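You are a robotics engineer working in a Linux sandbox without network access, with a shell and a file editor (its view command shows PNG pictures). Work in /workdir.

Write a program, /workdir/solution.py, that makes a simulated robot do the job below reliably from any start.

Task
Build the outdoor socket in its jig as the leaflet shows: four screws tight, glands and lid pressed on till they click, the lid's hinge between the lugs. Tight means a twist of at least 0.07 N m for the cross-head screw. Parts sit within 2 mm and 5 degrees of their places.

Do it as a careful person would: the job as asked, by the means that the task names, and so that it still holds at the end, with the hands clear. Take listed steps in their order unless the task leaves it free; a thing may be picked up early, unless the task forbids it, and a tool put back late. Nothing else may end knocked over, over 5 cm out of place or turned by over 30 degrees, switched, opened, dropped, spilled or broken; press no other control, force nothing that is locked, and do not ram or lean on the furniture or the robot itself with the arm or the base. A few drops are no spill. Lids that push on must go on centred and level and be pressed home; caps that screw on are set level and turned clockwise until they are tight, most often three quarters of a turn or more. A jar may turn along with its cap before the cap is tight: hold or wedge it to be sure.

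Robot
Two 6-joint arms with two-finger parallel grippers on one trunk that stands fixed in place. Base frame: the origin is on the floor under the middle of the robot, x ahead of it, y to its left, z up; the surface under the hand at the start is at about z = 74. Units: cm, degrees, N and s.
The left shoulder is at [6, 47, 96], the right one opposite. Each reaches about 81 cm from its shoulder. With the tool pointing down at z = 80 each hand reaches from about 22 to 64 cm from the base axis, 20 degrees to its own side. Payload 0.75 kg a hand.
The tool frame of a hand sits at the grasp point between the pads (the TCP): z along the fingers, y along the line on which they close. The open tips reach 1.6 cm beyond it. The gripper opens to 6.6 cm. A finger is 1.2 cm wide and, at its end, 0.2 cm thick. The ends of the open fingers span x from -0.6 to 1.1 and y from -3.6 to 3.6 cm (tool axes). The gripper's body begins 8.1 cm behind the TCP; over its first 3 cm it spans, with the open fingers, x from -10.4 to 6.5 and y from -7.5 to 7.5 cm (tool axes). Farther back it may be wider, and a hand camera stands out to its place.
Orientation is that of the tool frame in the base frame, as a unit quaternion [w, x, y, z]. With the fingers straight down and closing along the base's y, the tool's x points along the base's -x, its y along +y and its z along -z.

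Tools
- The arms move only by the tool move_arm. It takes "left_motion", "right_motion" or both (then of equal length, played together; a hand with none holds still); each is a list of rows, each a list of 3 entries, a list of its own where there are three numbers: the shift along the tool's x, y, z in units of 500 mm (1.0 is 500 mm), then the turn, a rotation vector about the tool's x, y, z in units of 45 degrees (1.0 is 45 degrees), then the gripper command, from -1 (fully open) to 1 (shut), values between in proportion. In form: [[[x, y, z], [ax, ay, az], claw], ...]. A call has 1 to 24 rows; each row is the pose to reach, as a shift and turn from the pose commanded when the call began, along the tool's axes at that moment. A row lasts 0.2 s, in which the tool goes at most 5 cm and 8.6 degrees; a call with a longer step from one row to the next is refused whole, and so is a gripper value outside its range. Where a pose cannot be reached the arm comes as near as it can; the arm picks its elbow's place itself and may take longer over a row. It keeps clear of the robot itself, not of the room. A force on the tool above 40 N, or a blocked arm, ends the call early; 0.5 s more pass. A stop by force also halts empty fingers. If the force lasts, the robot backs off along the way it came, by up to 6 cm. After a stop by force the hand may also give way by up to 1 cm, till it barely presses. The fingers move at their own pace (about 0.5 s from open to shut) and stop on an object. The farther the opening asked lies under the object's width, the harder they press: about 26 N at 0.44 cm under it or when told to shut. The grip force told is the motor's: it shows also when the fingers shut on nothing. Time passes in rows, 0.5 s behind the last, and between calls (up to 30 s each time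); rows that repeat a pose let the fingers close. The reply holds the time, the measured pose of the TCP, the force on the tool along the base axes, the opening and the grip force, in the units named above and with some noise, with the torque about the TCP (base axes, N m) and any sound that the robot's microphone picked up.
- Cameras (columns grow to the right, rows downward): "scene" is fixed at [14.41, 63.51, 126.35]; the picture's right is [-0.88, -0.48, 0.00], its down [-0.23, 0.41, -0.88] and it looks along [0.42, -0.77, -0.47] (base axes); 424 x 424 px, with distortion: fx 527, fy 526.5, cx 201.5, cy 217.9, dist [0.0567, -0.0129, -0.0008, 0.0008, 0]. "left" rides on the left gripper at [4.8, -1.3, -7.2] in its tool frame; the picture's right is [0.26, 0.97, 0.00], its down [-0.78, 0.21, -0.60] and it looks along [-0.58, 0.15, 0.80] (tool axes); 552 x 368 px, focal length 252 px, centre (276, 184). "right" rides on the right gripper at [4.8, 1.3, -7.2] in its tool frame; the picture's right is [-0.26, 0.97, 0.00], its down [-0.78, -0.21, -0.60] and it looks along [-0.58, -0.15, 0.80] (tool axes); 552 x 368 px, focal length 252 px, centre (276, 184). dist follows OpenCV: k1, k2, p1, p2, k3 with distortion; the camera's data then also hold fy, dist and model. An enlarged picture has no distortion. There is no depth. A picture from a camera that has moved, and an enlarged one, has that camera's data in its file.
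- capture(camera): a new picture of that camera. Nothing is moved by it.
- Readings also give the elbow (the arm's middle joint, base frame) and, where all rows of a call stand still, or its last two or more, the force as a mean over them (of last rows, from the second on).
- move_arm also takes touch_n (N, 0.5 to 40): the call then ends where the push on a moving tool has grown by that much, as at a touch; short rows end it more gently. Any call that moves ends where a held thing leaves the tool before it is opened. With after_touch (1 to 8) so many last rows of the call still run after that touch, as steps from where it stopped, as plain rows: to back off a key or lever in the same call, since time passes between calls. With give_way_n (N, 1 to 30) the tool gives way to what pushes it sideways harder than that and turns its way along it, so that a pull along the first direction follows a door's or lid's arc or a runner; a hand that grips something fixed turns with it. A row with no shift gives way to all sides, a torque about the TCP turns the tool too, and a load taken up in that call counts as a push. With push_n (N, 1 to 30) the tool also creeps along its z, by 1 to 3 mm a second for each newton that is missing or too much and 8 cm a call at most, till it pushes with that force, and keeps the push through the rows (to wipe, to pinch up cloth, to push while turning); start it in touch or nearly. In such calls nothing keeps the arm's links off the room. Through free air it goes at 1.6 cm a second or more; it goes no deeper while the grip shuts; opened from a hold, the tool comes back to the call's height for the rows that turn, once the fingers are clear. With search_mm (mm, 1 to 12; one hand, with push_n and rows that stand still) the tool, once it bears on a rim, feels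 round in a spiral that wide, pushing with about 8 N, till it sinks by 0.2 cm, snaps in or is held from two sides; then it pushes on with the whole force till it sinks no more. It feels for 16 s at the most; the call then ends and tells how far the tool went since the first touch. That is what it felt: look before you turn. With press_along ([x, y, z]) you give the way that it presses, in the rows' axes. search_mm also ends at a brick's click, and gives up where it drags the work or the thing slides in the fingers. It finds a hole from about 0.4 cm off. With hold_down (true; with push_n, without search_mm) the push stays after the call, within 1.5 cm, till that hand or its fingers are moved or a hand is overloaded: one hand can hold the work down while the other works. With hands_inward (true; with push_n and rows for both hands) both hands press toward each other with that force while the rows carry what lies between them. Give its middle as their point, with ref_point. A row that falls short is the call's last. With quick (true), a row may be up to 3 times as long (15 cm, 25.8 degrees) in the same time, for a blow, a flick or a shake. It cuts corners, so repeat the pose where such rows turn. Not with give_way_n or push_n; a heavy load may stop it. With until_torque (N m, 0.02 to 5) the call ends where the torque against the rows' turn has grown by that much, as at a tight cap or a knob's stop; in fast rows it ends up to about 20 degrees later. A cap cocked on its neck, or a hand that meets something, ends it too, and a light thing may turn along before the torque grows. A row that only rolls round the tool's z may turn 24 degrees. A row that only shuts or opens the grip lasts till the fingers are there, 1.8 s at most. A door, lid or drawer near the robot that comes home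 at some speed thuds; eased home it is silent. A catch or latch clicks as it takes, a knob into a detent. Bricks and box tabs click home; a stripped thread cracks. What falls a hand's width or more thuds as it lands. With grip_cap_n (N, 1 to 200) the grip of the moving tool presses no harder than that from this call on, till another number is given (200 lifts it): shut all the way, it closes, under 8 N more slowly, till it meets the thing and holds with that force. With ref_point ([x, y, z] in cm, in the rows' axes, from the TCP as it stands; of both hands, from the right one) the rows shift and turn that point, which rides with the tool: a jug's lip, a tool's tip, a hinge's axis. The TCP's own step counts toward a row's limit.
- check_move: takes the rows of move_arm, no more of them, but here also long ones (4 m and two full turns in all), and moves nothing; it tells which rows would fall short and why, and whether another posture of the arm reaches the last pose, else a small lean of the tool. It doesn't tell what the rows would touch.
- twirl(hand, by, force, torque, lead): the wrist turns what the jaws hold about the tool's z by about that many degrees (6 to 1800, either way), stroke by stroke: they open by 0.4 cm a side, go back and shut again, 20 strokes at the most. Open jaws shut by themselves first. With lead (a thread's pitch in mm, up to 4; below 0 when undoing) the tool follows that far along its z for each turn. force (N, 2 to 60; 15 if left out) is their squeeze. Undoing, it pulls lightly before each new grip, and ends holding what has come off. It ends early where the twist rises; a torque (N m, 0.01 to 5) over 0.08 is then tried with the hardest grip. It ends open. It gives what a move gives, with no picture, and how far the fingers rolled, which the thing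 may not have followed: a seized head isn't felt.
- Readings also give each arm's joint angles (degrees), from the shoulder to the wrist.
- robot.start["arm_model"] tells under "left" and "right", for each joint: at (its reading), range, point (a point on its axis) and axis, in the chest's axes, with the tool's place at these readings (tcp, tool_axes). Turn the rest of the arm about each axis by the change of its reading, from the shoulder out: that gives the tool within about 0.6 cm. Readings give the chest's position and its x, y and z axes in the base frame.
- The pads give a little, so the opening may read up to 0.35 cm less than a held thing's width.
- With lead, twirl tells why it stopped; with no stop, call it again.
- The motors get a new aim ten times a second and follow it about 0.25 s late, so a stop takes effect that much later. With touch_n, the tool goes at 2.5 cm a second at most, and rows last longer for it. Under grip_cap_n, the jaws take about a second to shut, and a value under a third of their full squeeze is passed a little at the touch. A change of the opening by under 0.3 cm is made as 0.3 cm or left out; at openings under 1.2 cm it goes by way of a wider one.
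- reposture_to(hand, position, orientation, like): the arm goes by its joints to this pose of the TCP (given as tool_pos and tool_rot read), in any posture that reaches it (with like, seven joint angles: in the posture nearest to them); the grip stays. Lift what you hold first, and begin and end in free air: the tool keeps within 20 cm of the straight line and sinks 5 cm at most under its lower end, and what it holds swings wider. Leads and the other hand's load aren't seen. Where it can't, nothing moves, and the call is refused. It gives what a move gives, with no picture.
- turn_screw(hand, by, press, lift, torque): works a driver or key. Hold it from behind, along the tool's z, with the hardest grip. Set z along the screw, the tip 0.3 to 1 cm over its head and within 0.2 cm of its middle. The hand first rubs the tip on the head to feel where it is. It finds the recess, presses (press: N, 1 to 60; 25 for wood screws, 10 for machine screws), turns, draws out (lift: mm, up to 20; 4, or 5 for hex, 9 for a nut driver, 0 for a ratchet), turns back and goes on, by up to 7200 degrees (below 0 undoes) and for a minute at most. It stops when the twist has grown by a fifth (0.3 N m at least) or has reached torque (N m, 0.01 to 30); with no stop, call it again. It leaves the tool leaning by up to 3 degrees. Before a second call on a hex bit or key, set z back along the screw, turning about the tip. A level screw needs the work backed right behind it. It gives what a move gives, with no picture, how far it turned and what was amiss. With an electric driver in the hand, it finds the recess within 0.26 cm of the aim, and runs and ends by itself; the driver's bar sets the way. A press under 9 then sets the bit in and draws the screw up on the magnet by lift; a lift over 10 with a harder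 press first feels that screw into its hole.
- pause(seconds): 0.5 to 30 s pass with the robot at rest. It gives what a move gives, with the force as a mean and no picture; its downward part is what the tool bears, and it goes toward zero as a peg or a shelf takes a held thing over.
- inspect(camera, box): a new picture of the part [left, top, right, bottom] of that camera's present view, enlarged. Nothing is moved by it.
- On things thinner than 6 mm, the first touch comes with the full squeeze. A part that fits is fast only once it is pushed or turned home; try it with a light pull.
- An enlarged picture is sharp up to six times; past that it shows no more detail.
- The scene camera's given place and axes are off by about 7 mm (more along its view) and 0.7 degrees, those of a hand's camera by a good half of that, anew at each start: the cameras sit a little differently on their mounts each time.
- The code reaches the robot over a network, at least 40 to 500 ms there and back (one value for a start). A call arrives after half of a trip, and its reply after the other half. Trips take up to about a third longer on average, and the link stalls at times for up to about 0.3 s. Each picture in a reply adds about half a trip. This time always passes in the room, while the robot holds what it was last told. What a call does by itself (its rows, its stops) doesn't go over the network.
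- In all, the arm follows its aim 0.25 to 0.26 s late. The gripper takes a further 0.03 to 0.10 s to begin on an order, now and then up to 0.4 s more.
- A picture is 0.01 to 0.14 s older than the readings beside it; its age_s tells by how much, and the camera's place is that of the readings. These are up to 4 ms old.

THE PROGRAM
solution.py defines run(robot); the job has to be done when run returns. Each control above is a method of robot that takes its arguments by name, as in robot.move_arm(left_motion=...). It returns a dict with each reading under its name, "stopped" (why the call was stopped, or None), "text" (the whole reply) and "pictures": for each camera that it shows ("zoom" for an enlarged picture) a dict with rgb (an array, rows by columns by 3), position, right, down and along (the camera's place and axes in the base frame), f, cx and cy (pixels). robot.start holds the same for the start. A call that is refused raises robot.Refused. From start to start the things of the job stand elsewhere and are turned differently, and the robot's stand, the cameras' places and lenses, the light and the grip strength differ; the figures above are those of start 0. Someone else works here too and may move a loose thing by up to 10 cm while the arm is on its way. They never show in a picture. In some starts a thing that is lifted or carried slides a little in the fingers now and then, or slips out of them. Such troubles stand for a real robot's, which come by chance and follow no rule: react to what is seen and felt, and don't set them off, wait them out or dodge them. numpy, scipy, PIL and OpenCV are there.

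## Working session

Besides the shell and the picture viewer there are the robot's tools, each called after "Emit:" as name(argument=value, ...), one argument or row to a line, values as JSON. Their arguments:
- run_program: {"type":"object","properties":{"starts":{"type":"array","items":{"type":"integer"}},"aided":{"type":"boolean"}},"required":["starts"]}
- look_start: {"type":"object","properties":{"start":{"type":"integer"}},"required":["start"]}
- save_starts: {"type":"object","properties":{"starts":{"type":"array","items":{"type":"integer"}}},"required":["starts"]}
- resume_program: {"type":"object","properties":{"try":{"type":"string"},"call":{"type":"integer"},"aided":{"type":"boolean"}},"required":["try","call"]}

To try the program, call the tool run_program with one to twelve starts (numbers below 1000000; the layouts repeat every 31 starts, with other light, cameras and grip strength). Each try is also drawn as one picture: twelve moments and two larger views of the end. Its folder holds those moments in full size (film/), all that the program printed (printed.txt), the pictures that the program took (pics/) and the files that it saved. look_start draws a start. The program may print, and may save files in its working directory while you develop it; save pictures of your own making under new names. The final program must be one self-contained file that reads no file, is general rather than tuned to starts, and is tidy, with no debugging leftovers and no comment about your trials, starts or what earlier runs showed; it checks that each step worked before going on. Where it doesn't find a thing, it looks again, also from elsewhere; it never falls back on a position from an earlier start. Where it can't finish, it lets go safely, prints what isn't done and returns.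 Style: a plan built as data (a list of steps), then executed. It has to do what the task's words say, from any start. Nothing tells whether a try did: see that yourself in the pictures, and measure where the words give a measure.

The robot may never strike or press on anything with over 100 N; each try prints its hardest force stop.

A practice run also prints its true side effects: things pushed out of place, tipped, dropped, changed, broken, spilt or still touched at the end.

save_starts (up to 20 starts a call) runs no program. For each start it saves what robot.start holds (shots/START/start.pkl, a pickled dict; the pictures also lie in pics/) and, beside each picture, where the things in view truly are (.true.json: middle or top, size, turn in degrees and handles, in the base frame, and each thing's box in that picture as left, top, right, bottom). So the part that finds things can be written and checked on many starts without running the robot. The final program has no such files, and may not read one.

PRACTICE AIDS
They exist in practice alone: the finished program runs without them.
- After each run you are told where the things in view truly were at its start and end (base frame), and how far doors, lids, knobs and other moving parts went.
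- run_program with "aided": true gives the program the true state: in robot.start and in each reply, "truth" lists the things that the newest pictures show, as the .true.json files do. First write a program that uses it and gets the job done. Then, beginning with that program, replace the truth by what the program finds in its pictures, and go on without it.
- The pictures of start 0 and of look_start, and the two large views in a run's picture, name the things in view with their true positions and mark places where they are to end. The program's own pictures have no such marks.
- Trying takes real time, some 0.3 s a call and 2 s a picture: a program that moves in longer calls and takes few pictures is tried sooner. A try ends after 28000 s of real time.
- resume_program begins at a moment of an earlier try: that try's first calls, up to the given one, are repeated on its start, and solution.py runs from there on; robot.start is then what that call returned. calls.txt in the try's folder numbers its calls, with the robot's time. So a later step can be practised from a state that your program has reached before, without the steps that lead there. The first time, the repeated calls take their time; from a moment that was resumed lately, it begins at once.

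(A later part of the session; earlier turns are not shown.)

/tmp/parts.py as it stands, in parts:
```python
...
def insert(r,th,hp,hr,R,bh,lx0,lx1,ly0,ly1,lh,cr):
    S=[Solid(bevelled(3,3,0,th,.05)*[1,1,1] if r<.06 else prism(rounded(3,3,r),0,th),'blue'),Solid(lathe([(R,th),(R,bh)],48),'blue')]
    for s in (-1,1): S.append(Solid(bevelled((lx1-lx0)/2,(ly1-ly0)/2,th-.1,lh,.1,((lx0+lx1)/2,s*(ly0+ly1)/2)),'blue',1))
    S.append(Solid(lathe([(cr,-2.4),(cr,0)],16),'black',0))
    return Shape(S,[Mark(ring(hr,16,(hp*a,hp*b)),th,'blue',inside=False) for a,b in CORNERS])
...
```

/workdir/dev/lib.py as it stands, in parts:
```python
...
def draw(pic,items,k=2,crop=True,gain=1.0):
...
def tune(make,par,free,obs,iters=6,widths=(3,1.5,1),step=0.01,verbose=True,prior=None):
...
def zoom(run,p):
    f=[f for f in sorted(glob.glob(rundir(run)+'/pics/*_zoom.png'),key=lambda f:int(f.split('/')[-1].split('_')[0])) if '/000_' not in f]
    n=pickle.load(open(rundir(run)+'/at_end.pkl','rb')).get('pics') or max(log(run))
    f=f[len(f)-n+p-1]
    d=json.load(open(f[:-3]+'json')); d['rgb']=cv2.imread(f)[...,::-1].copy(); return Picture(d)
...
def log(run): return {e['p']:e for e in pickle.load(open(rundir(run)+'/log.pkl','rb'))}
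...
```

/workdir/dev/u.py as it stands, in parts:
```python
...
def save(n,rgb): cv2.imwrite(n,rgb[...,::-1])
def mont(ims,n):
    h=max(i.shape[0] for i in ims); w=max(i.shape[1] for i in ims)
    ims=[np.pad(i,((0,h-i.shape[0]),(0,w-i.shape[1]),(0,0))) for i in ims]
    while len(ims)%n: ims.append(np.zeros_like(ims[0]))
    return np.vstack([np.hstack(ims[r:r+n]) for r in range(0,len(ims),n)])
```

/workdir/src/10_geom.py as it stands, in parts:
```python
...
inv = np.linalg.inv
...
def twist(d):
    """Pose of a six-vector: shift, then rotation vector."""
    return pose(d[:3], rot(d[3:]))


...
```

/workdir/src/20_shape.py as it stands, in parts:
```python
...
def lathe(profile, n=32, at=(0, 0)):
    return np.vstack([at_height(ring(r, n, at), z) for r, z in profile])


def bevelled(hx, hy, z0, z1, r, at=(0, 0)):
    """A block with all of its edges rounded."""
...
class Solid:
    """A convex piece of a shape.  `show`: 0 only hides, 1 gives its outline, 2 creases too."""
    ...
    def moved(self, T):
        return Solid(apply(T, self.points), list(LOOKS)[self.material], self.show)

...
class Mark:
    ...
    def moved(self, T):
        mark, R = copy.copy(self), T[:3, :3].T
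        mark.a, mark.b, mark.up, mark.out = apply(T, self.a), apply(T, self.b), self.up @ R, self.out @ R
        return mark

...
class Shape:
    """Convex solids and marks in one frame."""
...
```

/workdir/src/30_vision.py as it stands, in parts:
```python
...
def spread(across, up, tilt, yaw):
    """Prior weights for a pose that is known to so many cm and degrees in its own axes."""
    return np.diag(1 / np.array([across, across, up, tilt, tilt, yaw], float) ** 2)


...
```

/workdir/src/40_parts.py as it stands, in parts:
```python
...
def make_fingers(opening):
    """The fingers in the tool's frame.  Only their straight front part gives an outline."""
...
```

View /tmp/a.png

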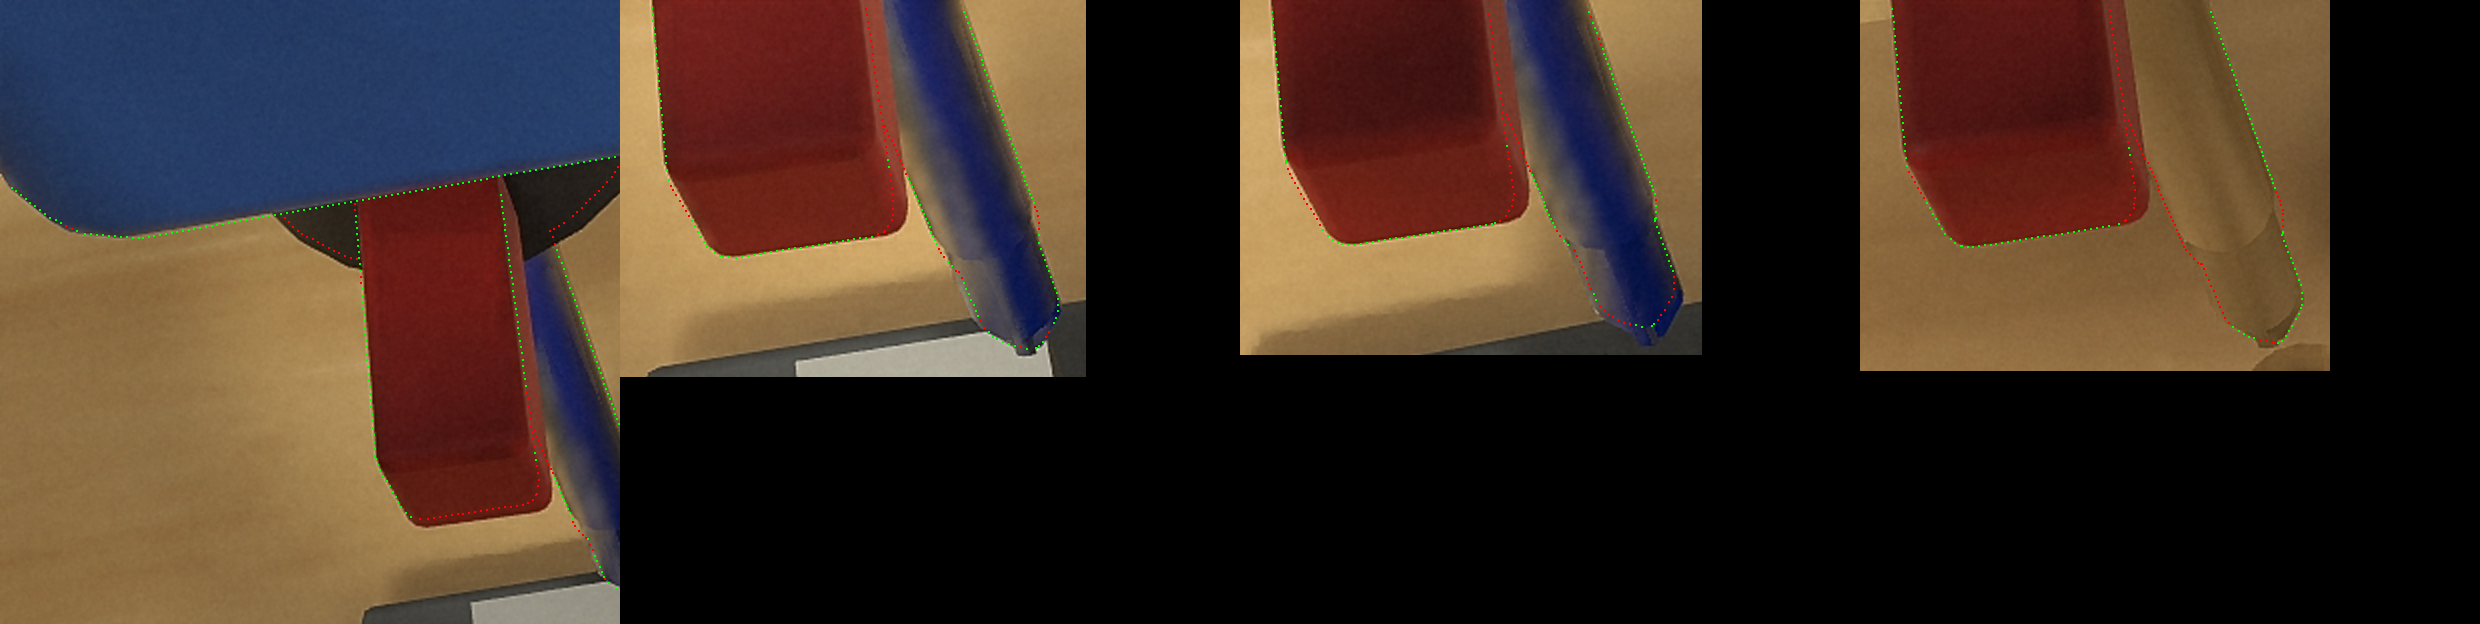

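```bash
cd /workdir; export OMP_NUM_THREADS=1 OPENBLAS_NUM_THREADS=1; cat > /tmp/s.py <<'E'
import sys; sys.path.insert(0,'/workdir/dev')
from lib import *
def make(hx,hy,z0,rb,rn,zn,bx,by,b0,b1,t0,zc,r1,zh,r2,dx,dy,dz,ax,ay,az):
    solids = [Solid(bevelled(hx, hy, z0, 22, rb), 'blue', 1),
              Solid(lathe([(0.7, 8.6), (rn, zn), (rn, 11.4)], 24), 'black', 1),
              Solid(bevelled(bx/2,by,b0,b1,0.1,(-bx/2,0)), 'red', 1),
              Solid(lathe([(t0, 0), (r1, zc), (r1, zh)], 16), 'black', 1),Solid(lathe([(r2, zh), (r2, 8.6)], 16), 'black', 1)]
    M=twist(np.array([dx,dy,dz,ax*5,ay*5,az*5]))
    return Shape([s.moved(M) for s in solids])
par=dict(hx=2.1,hy=2.1,z0=11.37,rb=0.75,rn=1.45,zn=9.68,bx=3.06,by=0.4,b0=10.2,b1=11.0,t0=0.08,zc=0.75,r1=0.29,zh=2.1,r2=0.34,dx=0,dy=0,dz=0,ax=0,ay=0,az=0)
L=log('042'); e=L[12]; oth=[(make_fingers(4.18),inv(e['camera']))]
T=e['T']@twist(np.array([0.22,0.04,0.03,0,-0.9,0]))
O=[[zoom('042',p),T,oth] for p in (14,13,9,6,12,7,4)]
for w in ((6,4,3),(2,1.5,1)):
  par=tune(make,par,['z0','rb','rn','bx','by','b0','zc','r1','zh','r2','dx','dy','ax','ay','az','hy'],O,iters=6,widths=w,prior=spread(.002,.002,.01,.01))
sh=make(**par)
save('/tmp/a.png',mont([draw(o[0],[(sh,o[1])],2,crop=True)[:700,-620:] for o in O[:5]],3))
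E
python3 /tmp/s.py
```

```text
{'hx': 2.1, 'hy': 2.057, 'z0': 11.429, 'rb': 0.574, 'rn': 1.484, 'zn': 9.68, 'bx': 3.126, 'by': 0.394, 'b0': 10.107, 'b1': 11.0, 't0': 0.08, 'zc': 0.718, 'r1': 0.274, 'zh': 2.047, 'r2': 0.288, 'dx': 0.014, 'dy': -0.022, 'dz': 0, 'ax': 0.035, 'ay': 0.032, 'az': -0.082} 
 sd [0.007 0.005 0.003 0.004 0.    0.006 0.011 0.001 0.012 0.001 0.003 0.001 0.002 0.004 0.006 0.002] 
 scores [0.99 0.91 0.88 0.69 0.97 0.98 0.91]
{'hx': 2.1, 'hy': 2.06, 'z0': 11.408, 'rb': 0.571, 'rn': 1.495, 'zn': 9.68, 'bx': 3.142, 'by': 0.394, 'b0': 10.107, 'b1': 11.0, 't0': 0.08, 'zc': 0.63, 'r1': 0.26, 'zh': 2.134, 'r2': 0.285, 'dx': 0.027, 'dy': -0.036, 'dz': 0, 'ax': 0.022, 'ay': 0.035, 'az': -0.089} 
 sd [0.01  0.006 0.004 0.005 0.001 0.007 0.014 0.002 0.019 0.001 0.004 0.002 0.002 0.005 0.006 0.003] 
 scores [0.91 0.81 0.8  0.6  0.93 0.91 0.84]
```

View /tmp/a.png

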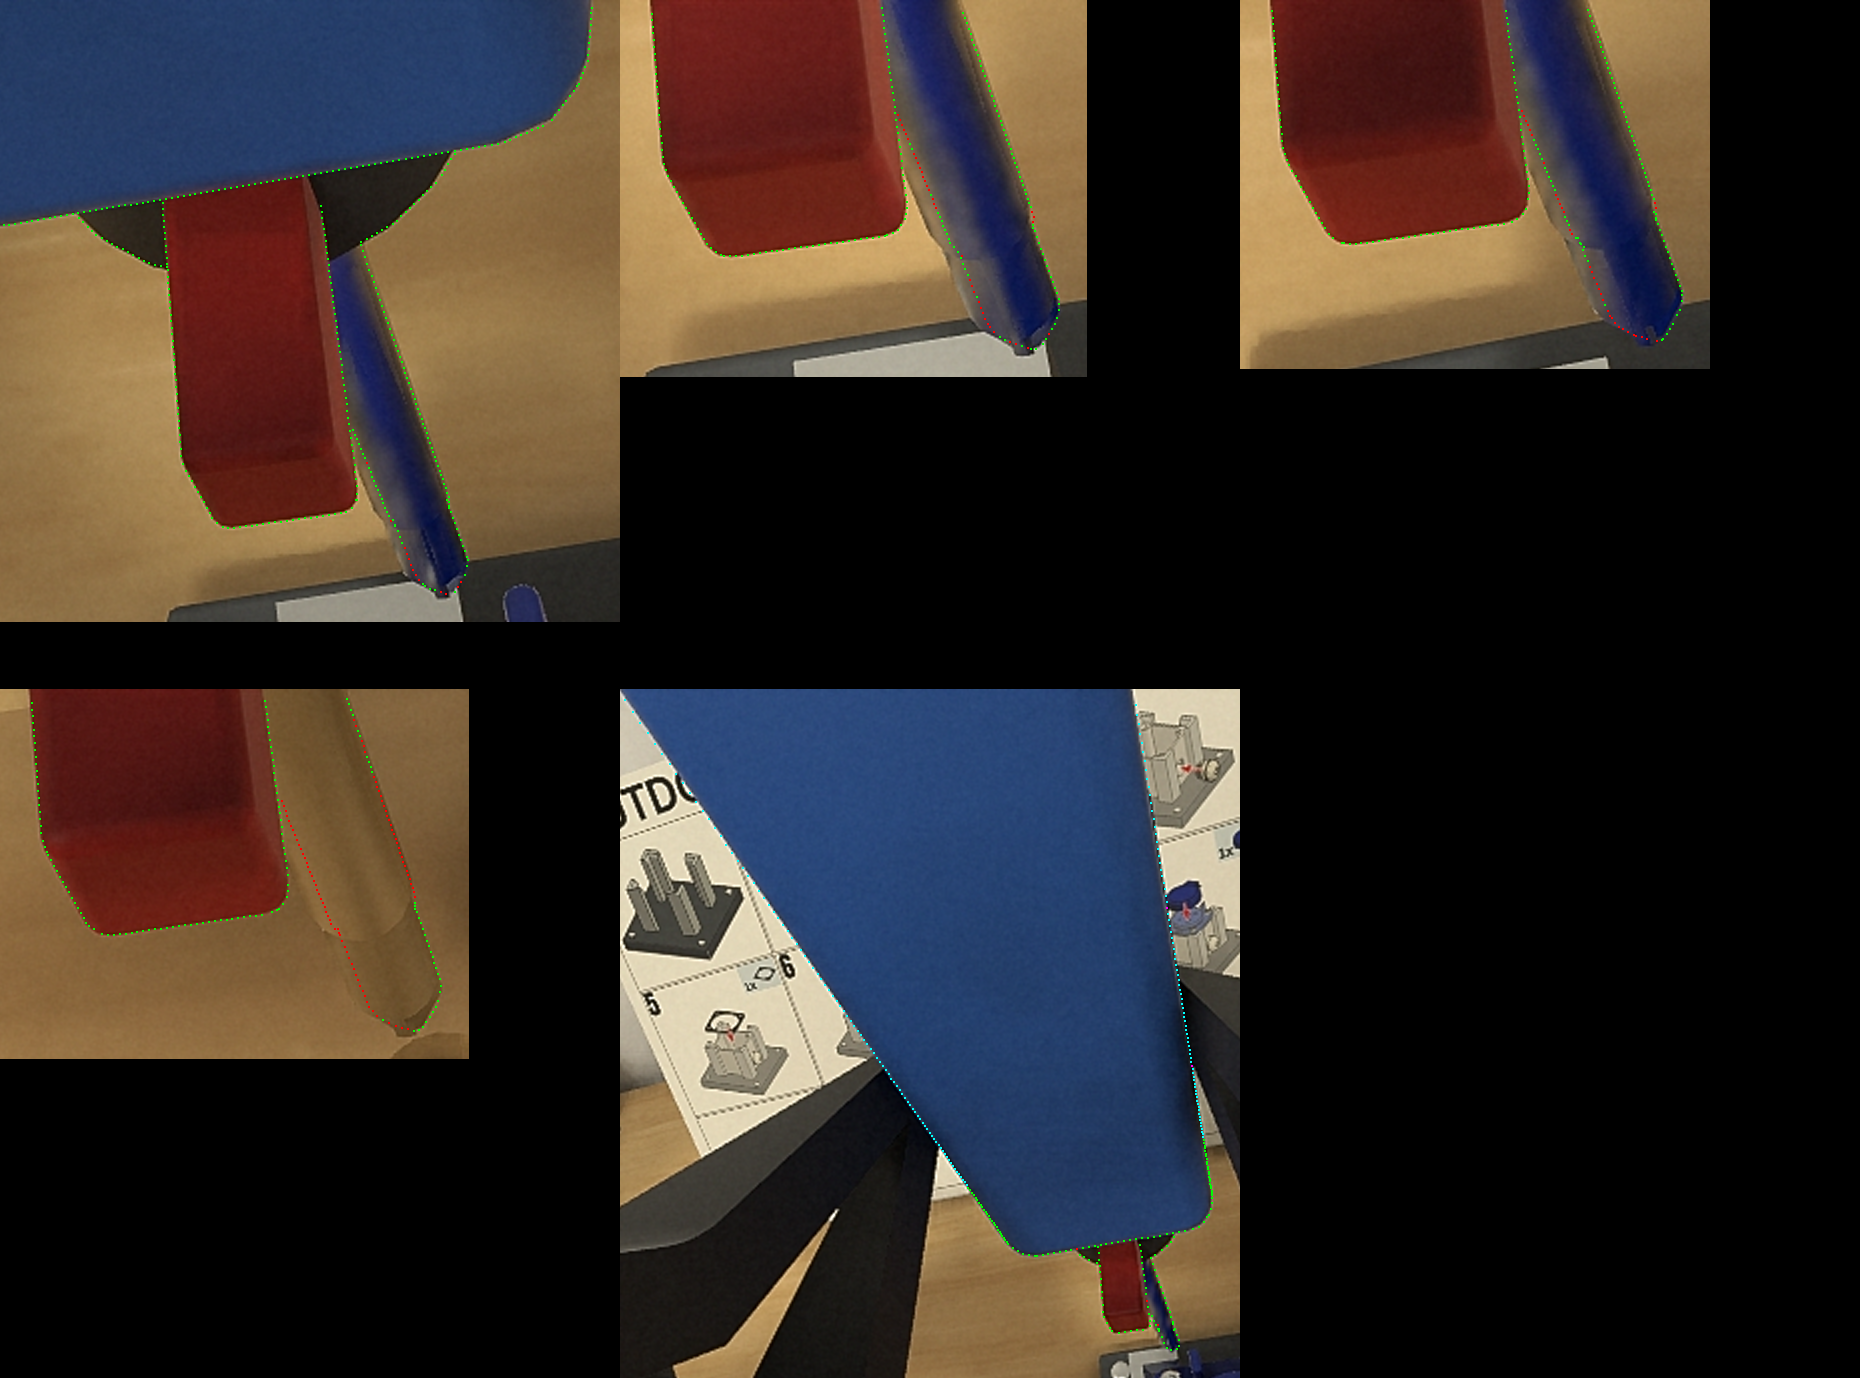

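```bash
cd /workdir && ls src dev && wc -l src/*.py
```

```text
dev:
base0.py
e1.py
e10.py
e11.py
e12.py
e13.py
e14.py
e2.py
e3.py
e4.py
e5.py
e6.py
e7.py
e8.py
e9.py
ed.py
lib.py
m.py
mk.py
t_find.py
t_plan.py
t_why.py
tail.py
u.py
v.py

src:
10_geom.py
20_shape.py
30_vision.py
40_parts.py
50_arm.py
60_cell.py
70_eyes.py
80_hands.py
83_driver.py
85_job.py
   97 src/10_geom.py
  144 src/20_shape.py
  219 src/30_vision.py
  120 src/40_parts.py
  253 src/50_arm.py
  263 src/60_cell.py
  220 src/70_eyes.py
  171 src/80_hands.py
   56 src/83_driver.py
  117 src/85_job.py
 1660 total
```

```bash
cd /workdir && cat src/10_geom.py src/20_shape.py src/30_vision.py
```

```text
"""Builds the outdoor socket in its jig.

Lengths are in cm and angles in degrees.  Poses are 4x4 matrices.  Every part has a
frame that is parallel to the jig's once the part is in place: x toward the lugs,
y along the glands, z up.
"""
import copy
import functools
import itertools
import math

import cv2
import numpy as np
from scipy.spatial import ConvexHull, cKDTree
from scipy.spatial.transform import Rotation

inv = np.linalg.inv
norm = np.linalg.norm
X, Y, Z = np.eye(3)
TABLE = 74.0
BACK = 70.5          # the hands keep before this line, behind which the leaflet stands
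CORNERS = [(-1, -1), (-1, 1), (1, 1), (1, -1)]


# ---------------------------------------------------------------- geometry

def rot(vector):
    """Rotation matrix of a rotation vector."""
    return cv2.Rodrigues(np.radians(np.asarray(vector, float)))[0]


def rotvec(R):
    return np.degrees(Rotation.from_matrix(R[:3, :3]).as_rotvec())


def pose(p=(0, 0, 0), R=None):
    T = np.eye(4)
    T[:3, 3] = p
    if R is not None:
        T[:3, :3] = R[:3, :3]
    return T


def turned(vector):
    return pose(R=rot(vector))


def flat(x, y, z, yaw=0.0):
    return pose((x, y, z), rot(Z * yaw))


def apply(T, points):
    return np.asarray(points, float) @ T[:3, :3].T + T[:3, 3]


def unit(v):
    return v / np.maximum(norm(v, axis=-1, keepdims=True), 1e-12)


def wrap(angle, period=360.0):
    return (angle + period / 2) % period - period / 2


def yaw_of(T):
    return np.degrees(np.arctan2(T[1, 0] - T[0, 1], T[0, 0] + T[1, 1]))


def angle_between(a, b):
    return np.degrees(np.arctan2(norm(np.cross(a, b)), a @ b))


def swing(a, b):
    """The smallest rotation that takes direction a to direction b."""
    return rot(unit(np.cross(a, b)) * angle_between(a, b))


def levelled(T, z=None):
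    return flat(T[0, 3], T[1, 3], T[2, 3] if z is None else z, yaw_of(T))


def twist(d):
    """Pose of a six-vector: shift, then rotation vector."""
    return pose(d[:3], rot(d[3:]))


def untwist(T):
    return np.r_[T[:3, 3], rotvec(T)]


def between(A, B, t):
    return A @ twist(untwist(inv(A) @ B) * t)


def pointing(yaw, lean):
    """Tool axes with the fingers down, leaning by `lean` toward the heading `yaw`."""
    return rot(Z * yaw) @ rot(-Y * lean) @ np.diag([-1.0, 1.0, -1.0])


# ---------------------------------------------------------------- shapes

# Where two materials meet, the one that comes first here tells the edge's look:
# weights of log red, green and blue that give a higher sum on its side.
LOOKS = {
    'blue': (-0.7, 0.0, 0.7), 'red': (0.7, -0.7, 0.0), 'yellow': (0.3, 0.3, -0.6),
    'hole': (0.0, -0.3, -0.7), 'black': (-0.6, -0.4, 0.0), 'white': (-0.5, 0.0, 1.2),
    'bright': (0.0, 0.3, 0.7), 'slate': (-0.9, -0.2, 0.2), 'steel': (-0.7, 0.0, 1.1),
    'brown': (1.0, -3.0, 1.8), 'wood': (0.0, 0.0, 0.0), 'plain': (0.0, 0.0, 0.0),
}
MATERIAL = {name: i for i, name in enumerate(LOOKS)}
LOOK = np.array(list(LOOKS.values()), np.float32)


def ring(radius, n=32, at=(0, 0), phase=0.0):
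    a = np.radians(phase + np.arange(n) * 360 / n)
    return np.c_[np.cos(a), np.sin(a)] * radius + at


def rounded(hx, hy, r=0.0, at=(0, 0), n=5):
    """Outline of a rectangle with round corners, anticlockwise."""
    out = []
    for k, (sx, sy) in enumerate([(1, 1), (-1, 1), (-1, -1), (1, -1)]):
        a = np.radians(90 * k + np.linspace(0, 90, n if r else 1))
        out.append(np.c_[sx * (hx - r) + r * np.cos(a), sy * (hy - r) + r * np.sin(a)])
    return np.vstack(out) + at


def at_height(outline, z):
    return np.c_[outline, np.full(len(outline), z)]


def prism(outline, z0, z1):
    return np.vstack([at_height(outline, z0), at_height(outline, z1)])


def lathe(profile, n=32, at=(0, 0)):
    return np.vstack([at_height(ring(r, n, at), z) for r, z in profile])


def bevelled(hx, hy, z0, z1, r, at=(0, 0)):
    """A block with all of its edges rounded."""
    out = []
    for a in np.radians([0, 30, 60, 85]):
        cut, rise = r * (1 - np.cos(a)), r * (1 - np.sin(a))
        out.append(prism(rounded(hx - cut, hy - cut, r - cut, at, 4), z0 + rise, z1 - rise))
    return np.vstack(out)


class Solid:
    """A convex piece of a shape.  `show`: 0 only hides, 1 gives its outline, 2 creases too."""

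    def __init__(self, points, material, show=2):
        hull = ConvexHull(points)
        self.points = hull.points[hull.vertices]
        self.material, self.show = MATERIAL[material], show
        eq = hull.equations
        self.planes = eq[np.unique(eq.round(5), axis=0, return_index=True)[1]]
        face, k = np.nonzero(hull.neighbors > np.arange(len(eq))[:, None])
        other = hull.neighbors[face, k]
        bend = np.sum(eq[face, :3] * eq[other, :3], 1)
        keep = bend < 0.99999
        face, k, other = face[keep], k[keep], other[keep]
        self.a = hull.points[hull.simplices[face, (k + 1) % 3]]
        self.b = hull.points[hull.simplices[face, (k + 2) % 3]]
        self.faces = eq[face], eq[other]
        self.sharp = bend[keep] < 0.6

    def moved(self, T):
        return Solid(apply(T, self.points), list(LOOKS)[self.material], self.show)

    def edges(self, eye):
        """Ends of the edges that may show, a direction across each, and its being a crease."""
        one, two = (f[:, :3] @ eye + f[:, 3] > 0 for f in self.faces)
        crease = one & two & self.sharp & (self.show > 1)
        keep = ((one != two) | crease) & (self.show > 0)
        out = np.where(crease[:, None], self.faces[0][:, :3] - self.faces[1][:, :3],
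                       self.faces[0][:, :3] + self.faces[1][:, :3])
        return self.a[keep], self.b[keep], out[keep], crease[keep]


class Mark:
    """A closed outline on a face.  With a depth it is a hole that one sees through."""

    def __init__(self, outline, z, material, frame=None, depth=0.0, inside=True):
        frame = np.eye(4) if frame is None else frame
        self.a = apply(frame, at_height(outline, z))
        self.b = np.roll(self.a, -1, 0)
        self.up = frame[:3, 2]
        self.out = unit(np.cross(self.b - self.a, self.up))
        self.material, self.depth, self.inside = MATERIAL[material], depth, inside

    def moved(self, T):
        mark, R = copy.copy(self), T[:3, :3].T
        mark.a, mark.b, mark.up, mark.out = apply(T, self.a), apply(T, self.b), self.up @ R, self.out @ R
        return mark

    def edges(self, eye):
        """Ends of the edges, the direction away from the material, and how far each is sunk."""
        sight = unit(eye - self.a)
        rise = sight @ self.up
        far_wall = (np.sum(sight * self.out, 1) < 0) * self.depth
        keep = rise > 0.3
        if self.depth:
            centre = self.a.mean(0)
            shift = (sight / np.maximum(rise, 0.1)[:, None] - self.up) * self.depth
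            moved = self.a + np.where(far_wall[:, None] > 0, shift, -shift)
            keep &= norm(moved - centre, axis=1) < norm(self.a - centre, axis=1)
        out = self.out if self.inside else -self.out
        return self.a[keep], self.b[keep], out[keep], far_wall[keep]


class Shape:
    """Convex solids and marks in one frame."""

    def __init__(self, solids, marks=()):
        self.solids, self.marks = list(solids), list(marks)
        self.points = np.vstack([s.points for s in self.solids])
        self.low, self.high = self.points.min(0), self.points.max(0)
        self.centre = (self.low + self.high) / 2
        self.planes = np.vstack([s.planes for s in self.solids]).astype(np.float32)
        self.first = np.cumsum([0] + [len(s.planes) for s in self.solids])[:-1]
        self.materials = np.array([s.material for s in self.solids])
        for s in self.solids:
            for one, two in (s.faces, s.faces[::-1]):
                s.sharp &= self.distance((s.a + s.b) / 2 + 0.03 * one[:, :3] - 0.02 * two[:, :3]) > 0

    def cast(self, eye, rays):
        """For each ray eye + t * ray: the first t at which it hits, and the material there."""
        height = self.planes[:, :3] @ eye.astype(np.float32) + self.planes[:, 3]
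        rate = self.planes[:, :3] @ rays.T.astype(np.float32)
        rate[rate == 0] = 1e-9
        t = -height[:, None] / rate
        enter = np.maximum.reduceat(np.where(rate < 0, t, -np.inf), self.first)
        leave = np.minimum.reduceat(np.where(rate > 0, t, np.inf), self.first)
        enter[(enter >= leave) | (enter < 0)] = np.inf
        return enter.min(0), self.materials[enter.argmin(0)]

    def distance(self, points):
        """How far outside the points are (a lower bound near corners; below 0 inside)."""
        height = self.planes[:, :3] @ points.T.astype(np.float32) + self.planes[:, 3:]
        return np.maximum.reduceat(height, self.first).min(0)


# ---------------------------------------------------------------- vision

class Picture:
    """One picture, with the camera's pose as the robot reads it."""

    def __init__(self, data):
        self.rgb = data['rgb']
        self.f, self.centre = float(data['f']), np.array([data['cx'], data['cy']], float) - 0.5
        axes = np.c_[data['right'], data['down'], data['along']]
        self.T = pose(data['position'], Rotation.from_matrix(axes).as_matrix())
        self.size = np.array(self.rgb.shape[1::-1])
        self.smooth = cv2.GaussianBlur(self.rgb.astype(np.float32), (0, 0), 0.8)

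    def pixels(self, points):
        """Pixels of points that are given in the camera's frame."""
        return points[..., :2] / np.maximum(points[..., 2:], 0.1) * self.f + self.centre

    def rays(self, pixels):
        d = (np.asarray(pixels, float) - self.centre) / self.f
        return np.concatenate([d, np.ones_like(d[..., :1])], -1)

    def holds(self, pixels, margin=3):
        return np.all((pixels >= margin) & (pixels < self.size - 1 - margin), -1)

    def off_bench(self, pixels):
        """Which pixels show the room behind the bench, or its wood at so flat an angle that it glares."""
        d = unit(self.rays(pixels)) @ self.T[:3, :3].T
        far = self.T[0, 3] + d[:, 0] * (self.T[2, 3] - TABLE) / np.maximum(-d[:, 2], 0.01)
        return (d[:, 2] > -0.25) | (far > BACK)

    def colours(self, pixels):
        pixels = pixels.astype(np.float32)
        return cv2.remap(self.smooth, pixels[..., 0], pixels[..., 1], cv2.INTER_LINEAR,
                         borderMode=cv2.BORDER_REPLICATE)


def cast(scene, rays):
    """Depth, material and number of the shape that each ray of the camera meets."""
    depth = np.full(len(rays), np.inf)
    material = np.full(len(rays), MATERIAL['wood'])
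    owner = np.full(len(rays), -1)
    for i, (shape, T) in enumerate(scene):
        back = inv(T)
        d, m = shape.cast(back[:3, 3], rays @ back[:3, :3].T)
        near = d < depth
        depth[near], material[near], owner[near] = d[near], m[near], i
    return depth, material, owner


def along_edges(pic, T, a, b, spacing):
    """Evenly spaced points on the segments a-b, and the segment that each lies on."""
    length = norm(pic.pixels(apply(T, a)) - pic.pixels(apply(T, b)), axis=1)
    length = np.minimum(length, 1500) * (np.minimum(apply(T, a)[:, 2], apply(T, b)[:, 2]) > 1)
    ends = np.cumsum(length)
    s = np.arange(spacing / 2, ends[-1] if len(ends) else 0, spacing)
    i = np.searchsorted(ends, s)
    return b[i] + (a[i] - b[i]) * ((ends[i] - s) / length[i])[:, None], i


class Outline:
    """The edges that a shape at pose T (camera frame) shows among other shapes."""

    def __init__(self, pic, shape, T, others=(), spacing=4.0):
        eye = inv(T)[:3, 3]
        rows = [np.zeros((0, 14))]
        for piece in shape.solids + shape.marks:
            a, b, out, extra = piece.edges(eye)
            if len(a):
                sunk = extra[:, None] * piece.up if isinstance(piece, Mark) else np.zeros_like(a)
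                kind = np.full(len(a), 2) if isinstance(piece, Mark) else extra
                rows.append(np.c_[a, b, out, sunk, kind, np.full(len(a), piece.material)])
        rows = np.vstack(rows)
        top, i = along_edges(pic, T, rows[:, 0:3], rows[:, 3:6], spacing)
        seen = pic.holds(pic.pixels(apply(T, top)))
        top, rows = top[seen], rows[i[seen]]
        self.P, self.D = top - rows[:, 9:12], unit(rows[:, 3:6] - rows[:, 0:3])
        kind, material = rows[:, 12].astype(int), rows[:, 13].astype(int)
        u, n = self.project(pic, T)
        outward = pic.pixels(apply(T, self.P + 0.01 * rows[:, 6:9])) - u
        self.D[np.sum(outward * n, 1) < 0] *= -1
        n = self.project(pic, T)[1]
        C = apply(T, top)
        u, z, count = pic.pixels(C), C[:, 2], len(C)
        scene = [(shape, T)] + list(others)
        depth, met, owner = cast(scene, pic.rays(np.vstack([u - 1.2 * n, u + 1.2 * n])))
        d_in, d_out, m_in, m_out = depth[:count], depth[count:], met[:count], met[count:]
        slack = 0.03 + 5 * z / pic.f
        grazed = (owner[:count] == 0) & (kind == 0) & (m_in == material)
        free = np.minimum(d_in + 3 * grazed, d_out) > z - slack
        own = (d_in < z + 6 * slack) & (owner[:count] == 0)
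        m_in = np.where(kind == 2, material, m_in)
        differs = (m_in != m_out) | (kind == 2)
        mine = (m_in <= m_out) | (kind == 2)
        known = differs & ~(np.isinf(d_out) & pic.off_bench(u) & (kind != 2))
        self.look = np.where(mine[:, None], LOOK[m_in], -LOOK[m_out]) * known[:, None]
        keep = free & ((kind == 2) | own & (differs | (kind == 1) | (d_out > z + 0.25 + slack)))
        dark = (MATERIAL['black'], MATERIAL['slate'])
        keep &= ~(np.isin(m_in, dark) & np.isin(m_out, dark) & (kind != 2))
        keep &= ~((kind == 1) & (m_in != material))
        if others:
            wide = cast(others, pic.rays(np.vstack([u - 5 * n, u + 5 * n])))[0].reshape(2, -1)
            keep &= wide.min(0) > z - 0.6
        self.P, self.D, self.look = self.P[keep], self.D[keep], self.look[keep]
        self.signed = self.look.any(1)

    def project(self, pic, T):
        """Pixels of the points, and the edges' outward normals there."""
        u = pic.pixels(apply(T, self.P))
        t = unit(pic.pixels(apply(T, self.P + 0.01 * self.D)) - u)
        return u, np.c_[t[:, 1], -t[:, 0]]

    def slopes(self, pic, T, pivot):
        """How far each point moves along its normal per cm and per degree about the pivot."""
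        u, n = self.project(pic, T)
        C = apply(T, self.P)
        g = np.c_[n, -np.sum(n * C[:, :2], 1) / C[:, 2]] * (pic.f / C[:, 2:])
        g = g @ T[:3, :3]
        return np.c_[g, np.radians(np.cross(self.P - pivot, g))]

    def search(self, pic, T, reach):
        """Edges of the picture across each point: their offsets and how well they suit."""
        u, n = self.project(pic, T)
        s = np.arange(-reach - 3, reach + 4)
        t = np.c_[-n[:, 1], n[:, 0]]
        line = u[:, None] + s[:, None] * n[:, None]
        c = sum(pic.colours(line + k * t[:, None]) for k in (-1.5, 0, 1.5)) / 3
        step = np.log(c[:, :-4] + 10) - np.log(c[:, 4:] + 10)
        slope = c[:, 1:-3] - c[:, 3:-1]
        plain = np.where(self.signed[:, None], 0.25, 0.6) * norm(step, axis=2) / 1.7
        suits = np.einsum('nsk,nk->ns', step, self.look)
        suits = np.where(self.signed[:, None], np.maximum(suits, plain * 0.6), plain)
        g = norm(slope, axis=2)
        left, mid, right = g[:, :-2], g[:, 1:-1], g[:, 2:]
        peak = (mid >= left) & (mid > right)
        offset = s[3:-3] + np.where(peak, 0.5 * (left - right) / np.minimum(left - 2 * mid + right, -1e-6), 0)
        suits = suits[:, 1:-1] ** 2
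        return u, n, offset, peak * suits / (suits + 0.15 ** 2) * pic.holds(line[:, 3:-3], 1)


class Fit:
    """A pose in the camera's frame, with the share of the outline that the picture bears out."""

    def __init__(self, T, score=0.0, count=0, info=None, evidence=-np.inf):
        self.T, self.score, self.count, self.shown, self.evidence = T, score, count, 1.0, evidence
        self.info = np.zeros((6, 6)) if info is None else info


def spread(across, up, tilt, yaw):
    """Prior weights for a pose that is known to so many cm and degrees in its own axes."""
    return np.diag(1 / np.array([across, across, up, tilt, tilt, yaw], float) ** 2)


def refine(pic, shape, T, others=(), prior=None, mean=None, widths=(5, 2.5, 1.2, 0.8), spacing=4.0):
    """Moves a pose till the shape's outline lies on the picture's edges."""
    prior = spread(1, 1, 5, 8) if prior is None else prior
    mean = T if mean is None else mean
    fit = Fit(T)
    blur = np.hypot(0.4, 0.008 * pic.f / max(apply(T, shape.centre)[2], 3))
    for width in widths:
        outline = Outline(pic, shape, T, others, spacing)
        if len(outline.P) < 8:
            return Fit(T)
        trust = 60 / (60 + len(outline.P) * spacing / 4) / (blur + 0.3 * width) ** 2
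        for _ in range(2):
            _, _, offset, weight = outline.search(pic, T, int(2.5 * width + 2))
            J = outline.slopes(pic, T, np.zeros(3))
            away, d = untwist(inv(mean) @ T), np.zeros(6)
            for _ in range(6):
                near = weight * np.exp(-0.5 * ((offset - (J @ d)[:, None]) / width) ** 2)
                total = near.sum(1)
                w = trust * total / (total + 0.25)
                aim = np.sum(near * offset, 1) / np.maximum(total, 1e-9)
                info = (J.T * w) @ J
                d = np.linalg.solve(info + prior, (J.T * w) @ aim - prior @ away)
            T = T @ twist(d)
        share, borne = np.where(outline.signed, 1.0, 0.3), np.minimum(near.max(1) * 1.3, 1)
        fit = Fit(T, float(borne @ share / share.sum()), len(J), info, np.sum(borne - 0.35))
    return fit


def sweep(pic, shape, guesses, reach, others=(), grain=2.0, keep=1):
    """Slides each guessed pose across the picture, shrunk by `grain`, by up to `reach` pixels.

    Gives the best ones, each as it looks there and as it was turned in the guess.
    """
    small = cv2.resize(pic.smooth, None, fx=1 / grain, fy=1 / grain, interpolation=cv2.INTER_AREA)
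    small = cv2.GaussianBlur(np.log(small + 10), (0, 0), 0.8)
    gx, gy = (cv2.Sobel(small, cv2.CV_32F, *d) / 3 for d in ((1, 0), (0, 1)))
    k = int(np.ceil(reach / grain))
    maps, found = {}, []

    def response(look, sector):
        if (look, sector) not in maps:
            a = sector * np.pi / 8
            g = -(gx * np.cos(a) + gy * np.sin(a)), gx * np.sin(a) - gy * np.cos(a)
            across, along = (v @ np.float32(look) if any(look) else norm(v, axis=2) * 0.35 for v in g)
            v = np.maximum(across - 0.8 * np.abs(along), 0) ** 2
            maps[look, sector] = np.pad(v / (v + 0.12 ** 2), k + 1)
        return maps[look, sector]

    for T in guesses:
        outline = Outline(pic, shape, T, others, 3.0 * grain)
        if len(outline.P) < 8:
            continue
        u, n = outline.project(pic, T)
        u = np.clip((u + 0.5) / grain, 0, np.array(small.shape[1::-1]) - 1).astype(int) + 1
        sectors = np.round(np.arctan2(n[:, 1], n[:, 0]) * 8 / np.pi).astype(int) % 16
        share = np.where(outline.signed, 1.0, 0.3)
        total = np.zeros((2 * k + 1, 2 * k + 1), np.float32)
        for (i, j), look, sector, w in zip(u, outline.look.tolist(), sectors, share):
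            total += w * response(tuple(look), sector)[j:j + 2 * k + 1, i:i + 2 * k + 1]
        j, i = np.unravel_index(total.argmax(), total.shape)
        centre = apply(T, shape.centre)
        ray = pic.rays(pic.pixels(centre) + np.array([i - k, j - k]) * grain)
        slid = pose(R=swing(centre, ray)) @ T
        found.append((total[j, i] / (share.sum() + 5), slid, pose(slid[:3, 3], T)))
    return [f[1:] for f in sorted(found, key=lambda f: -f[0])[:keep]]
```

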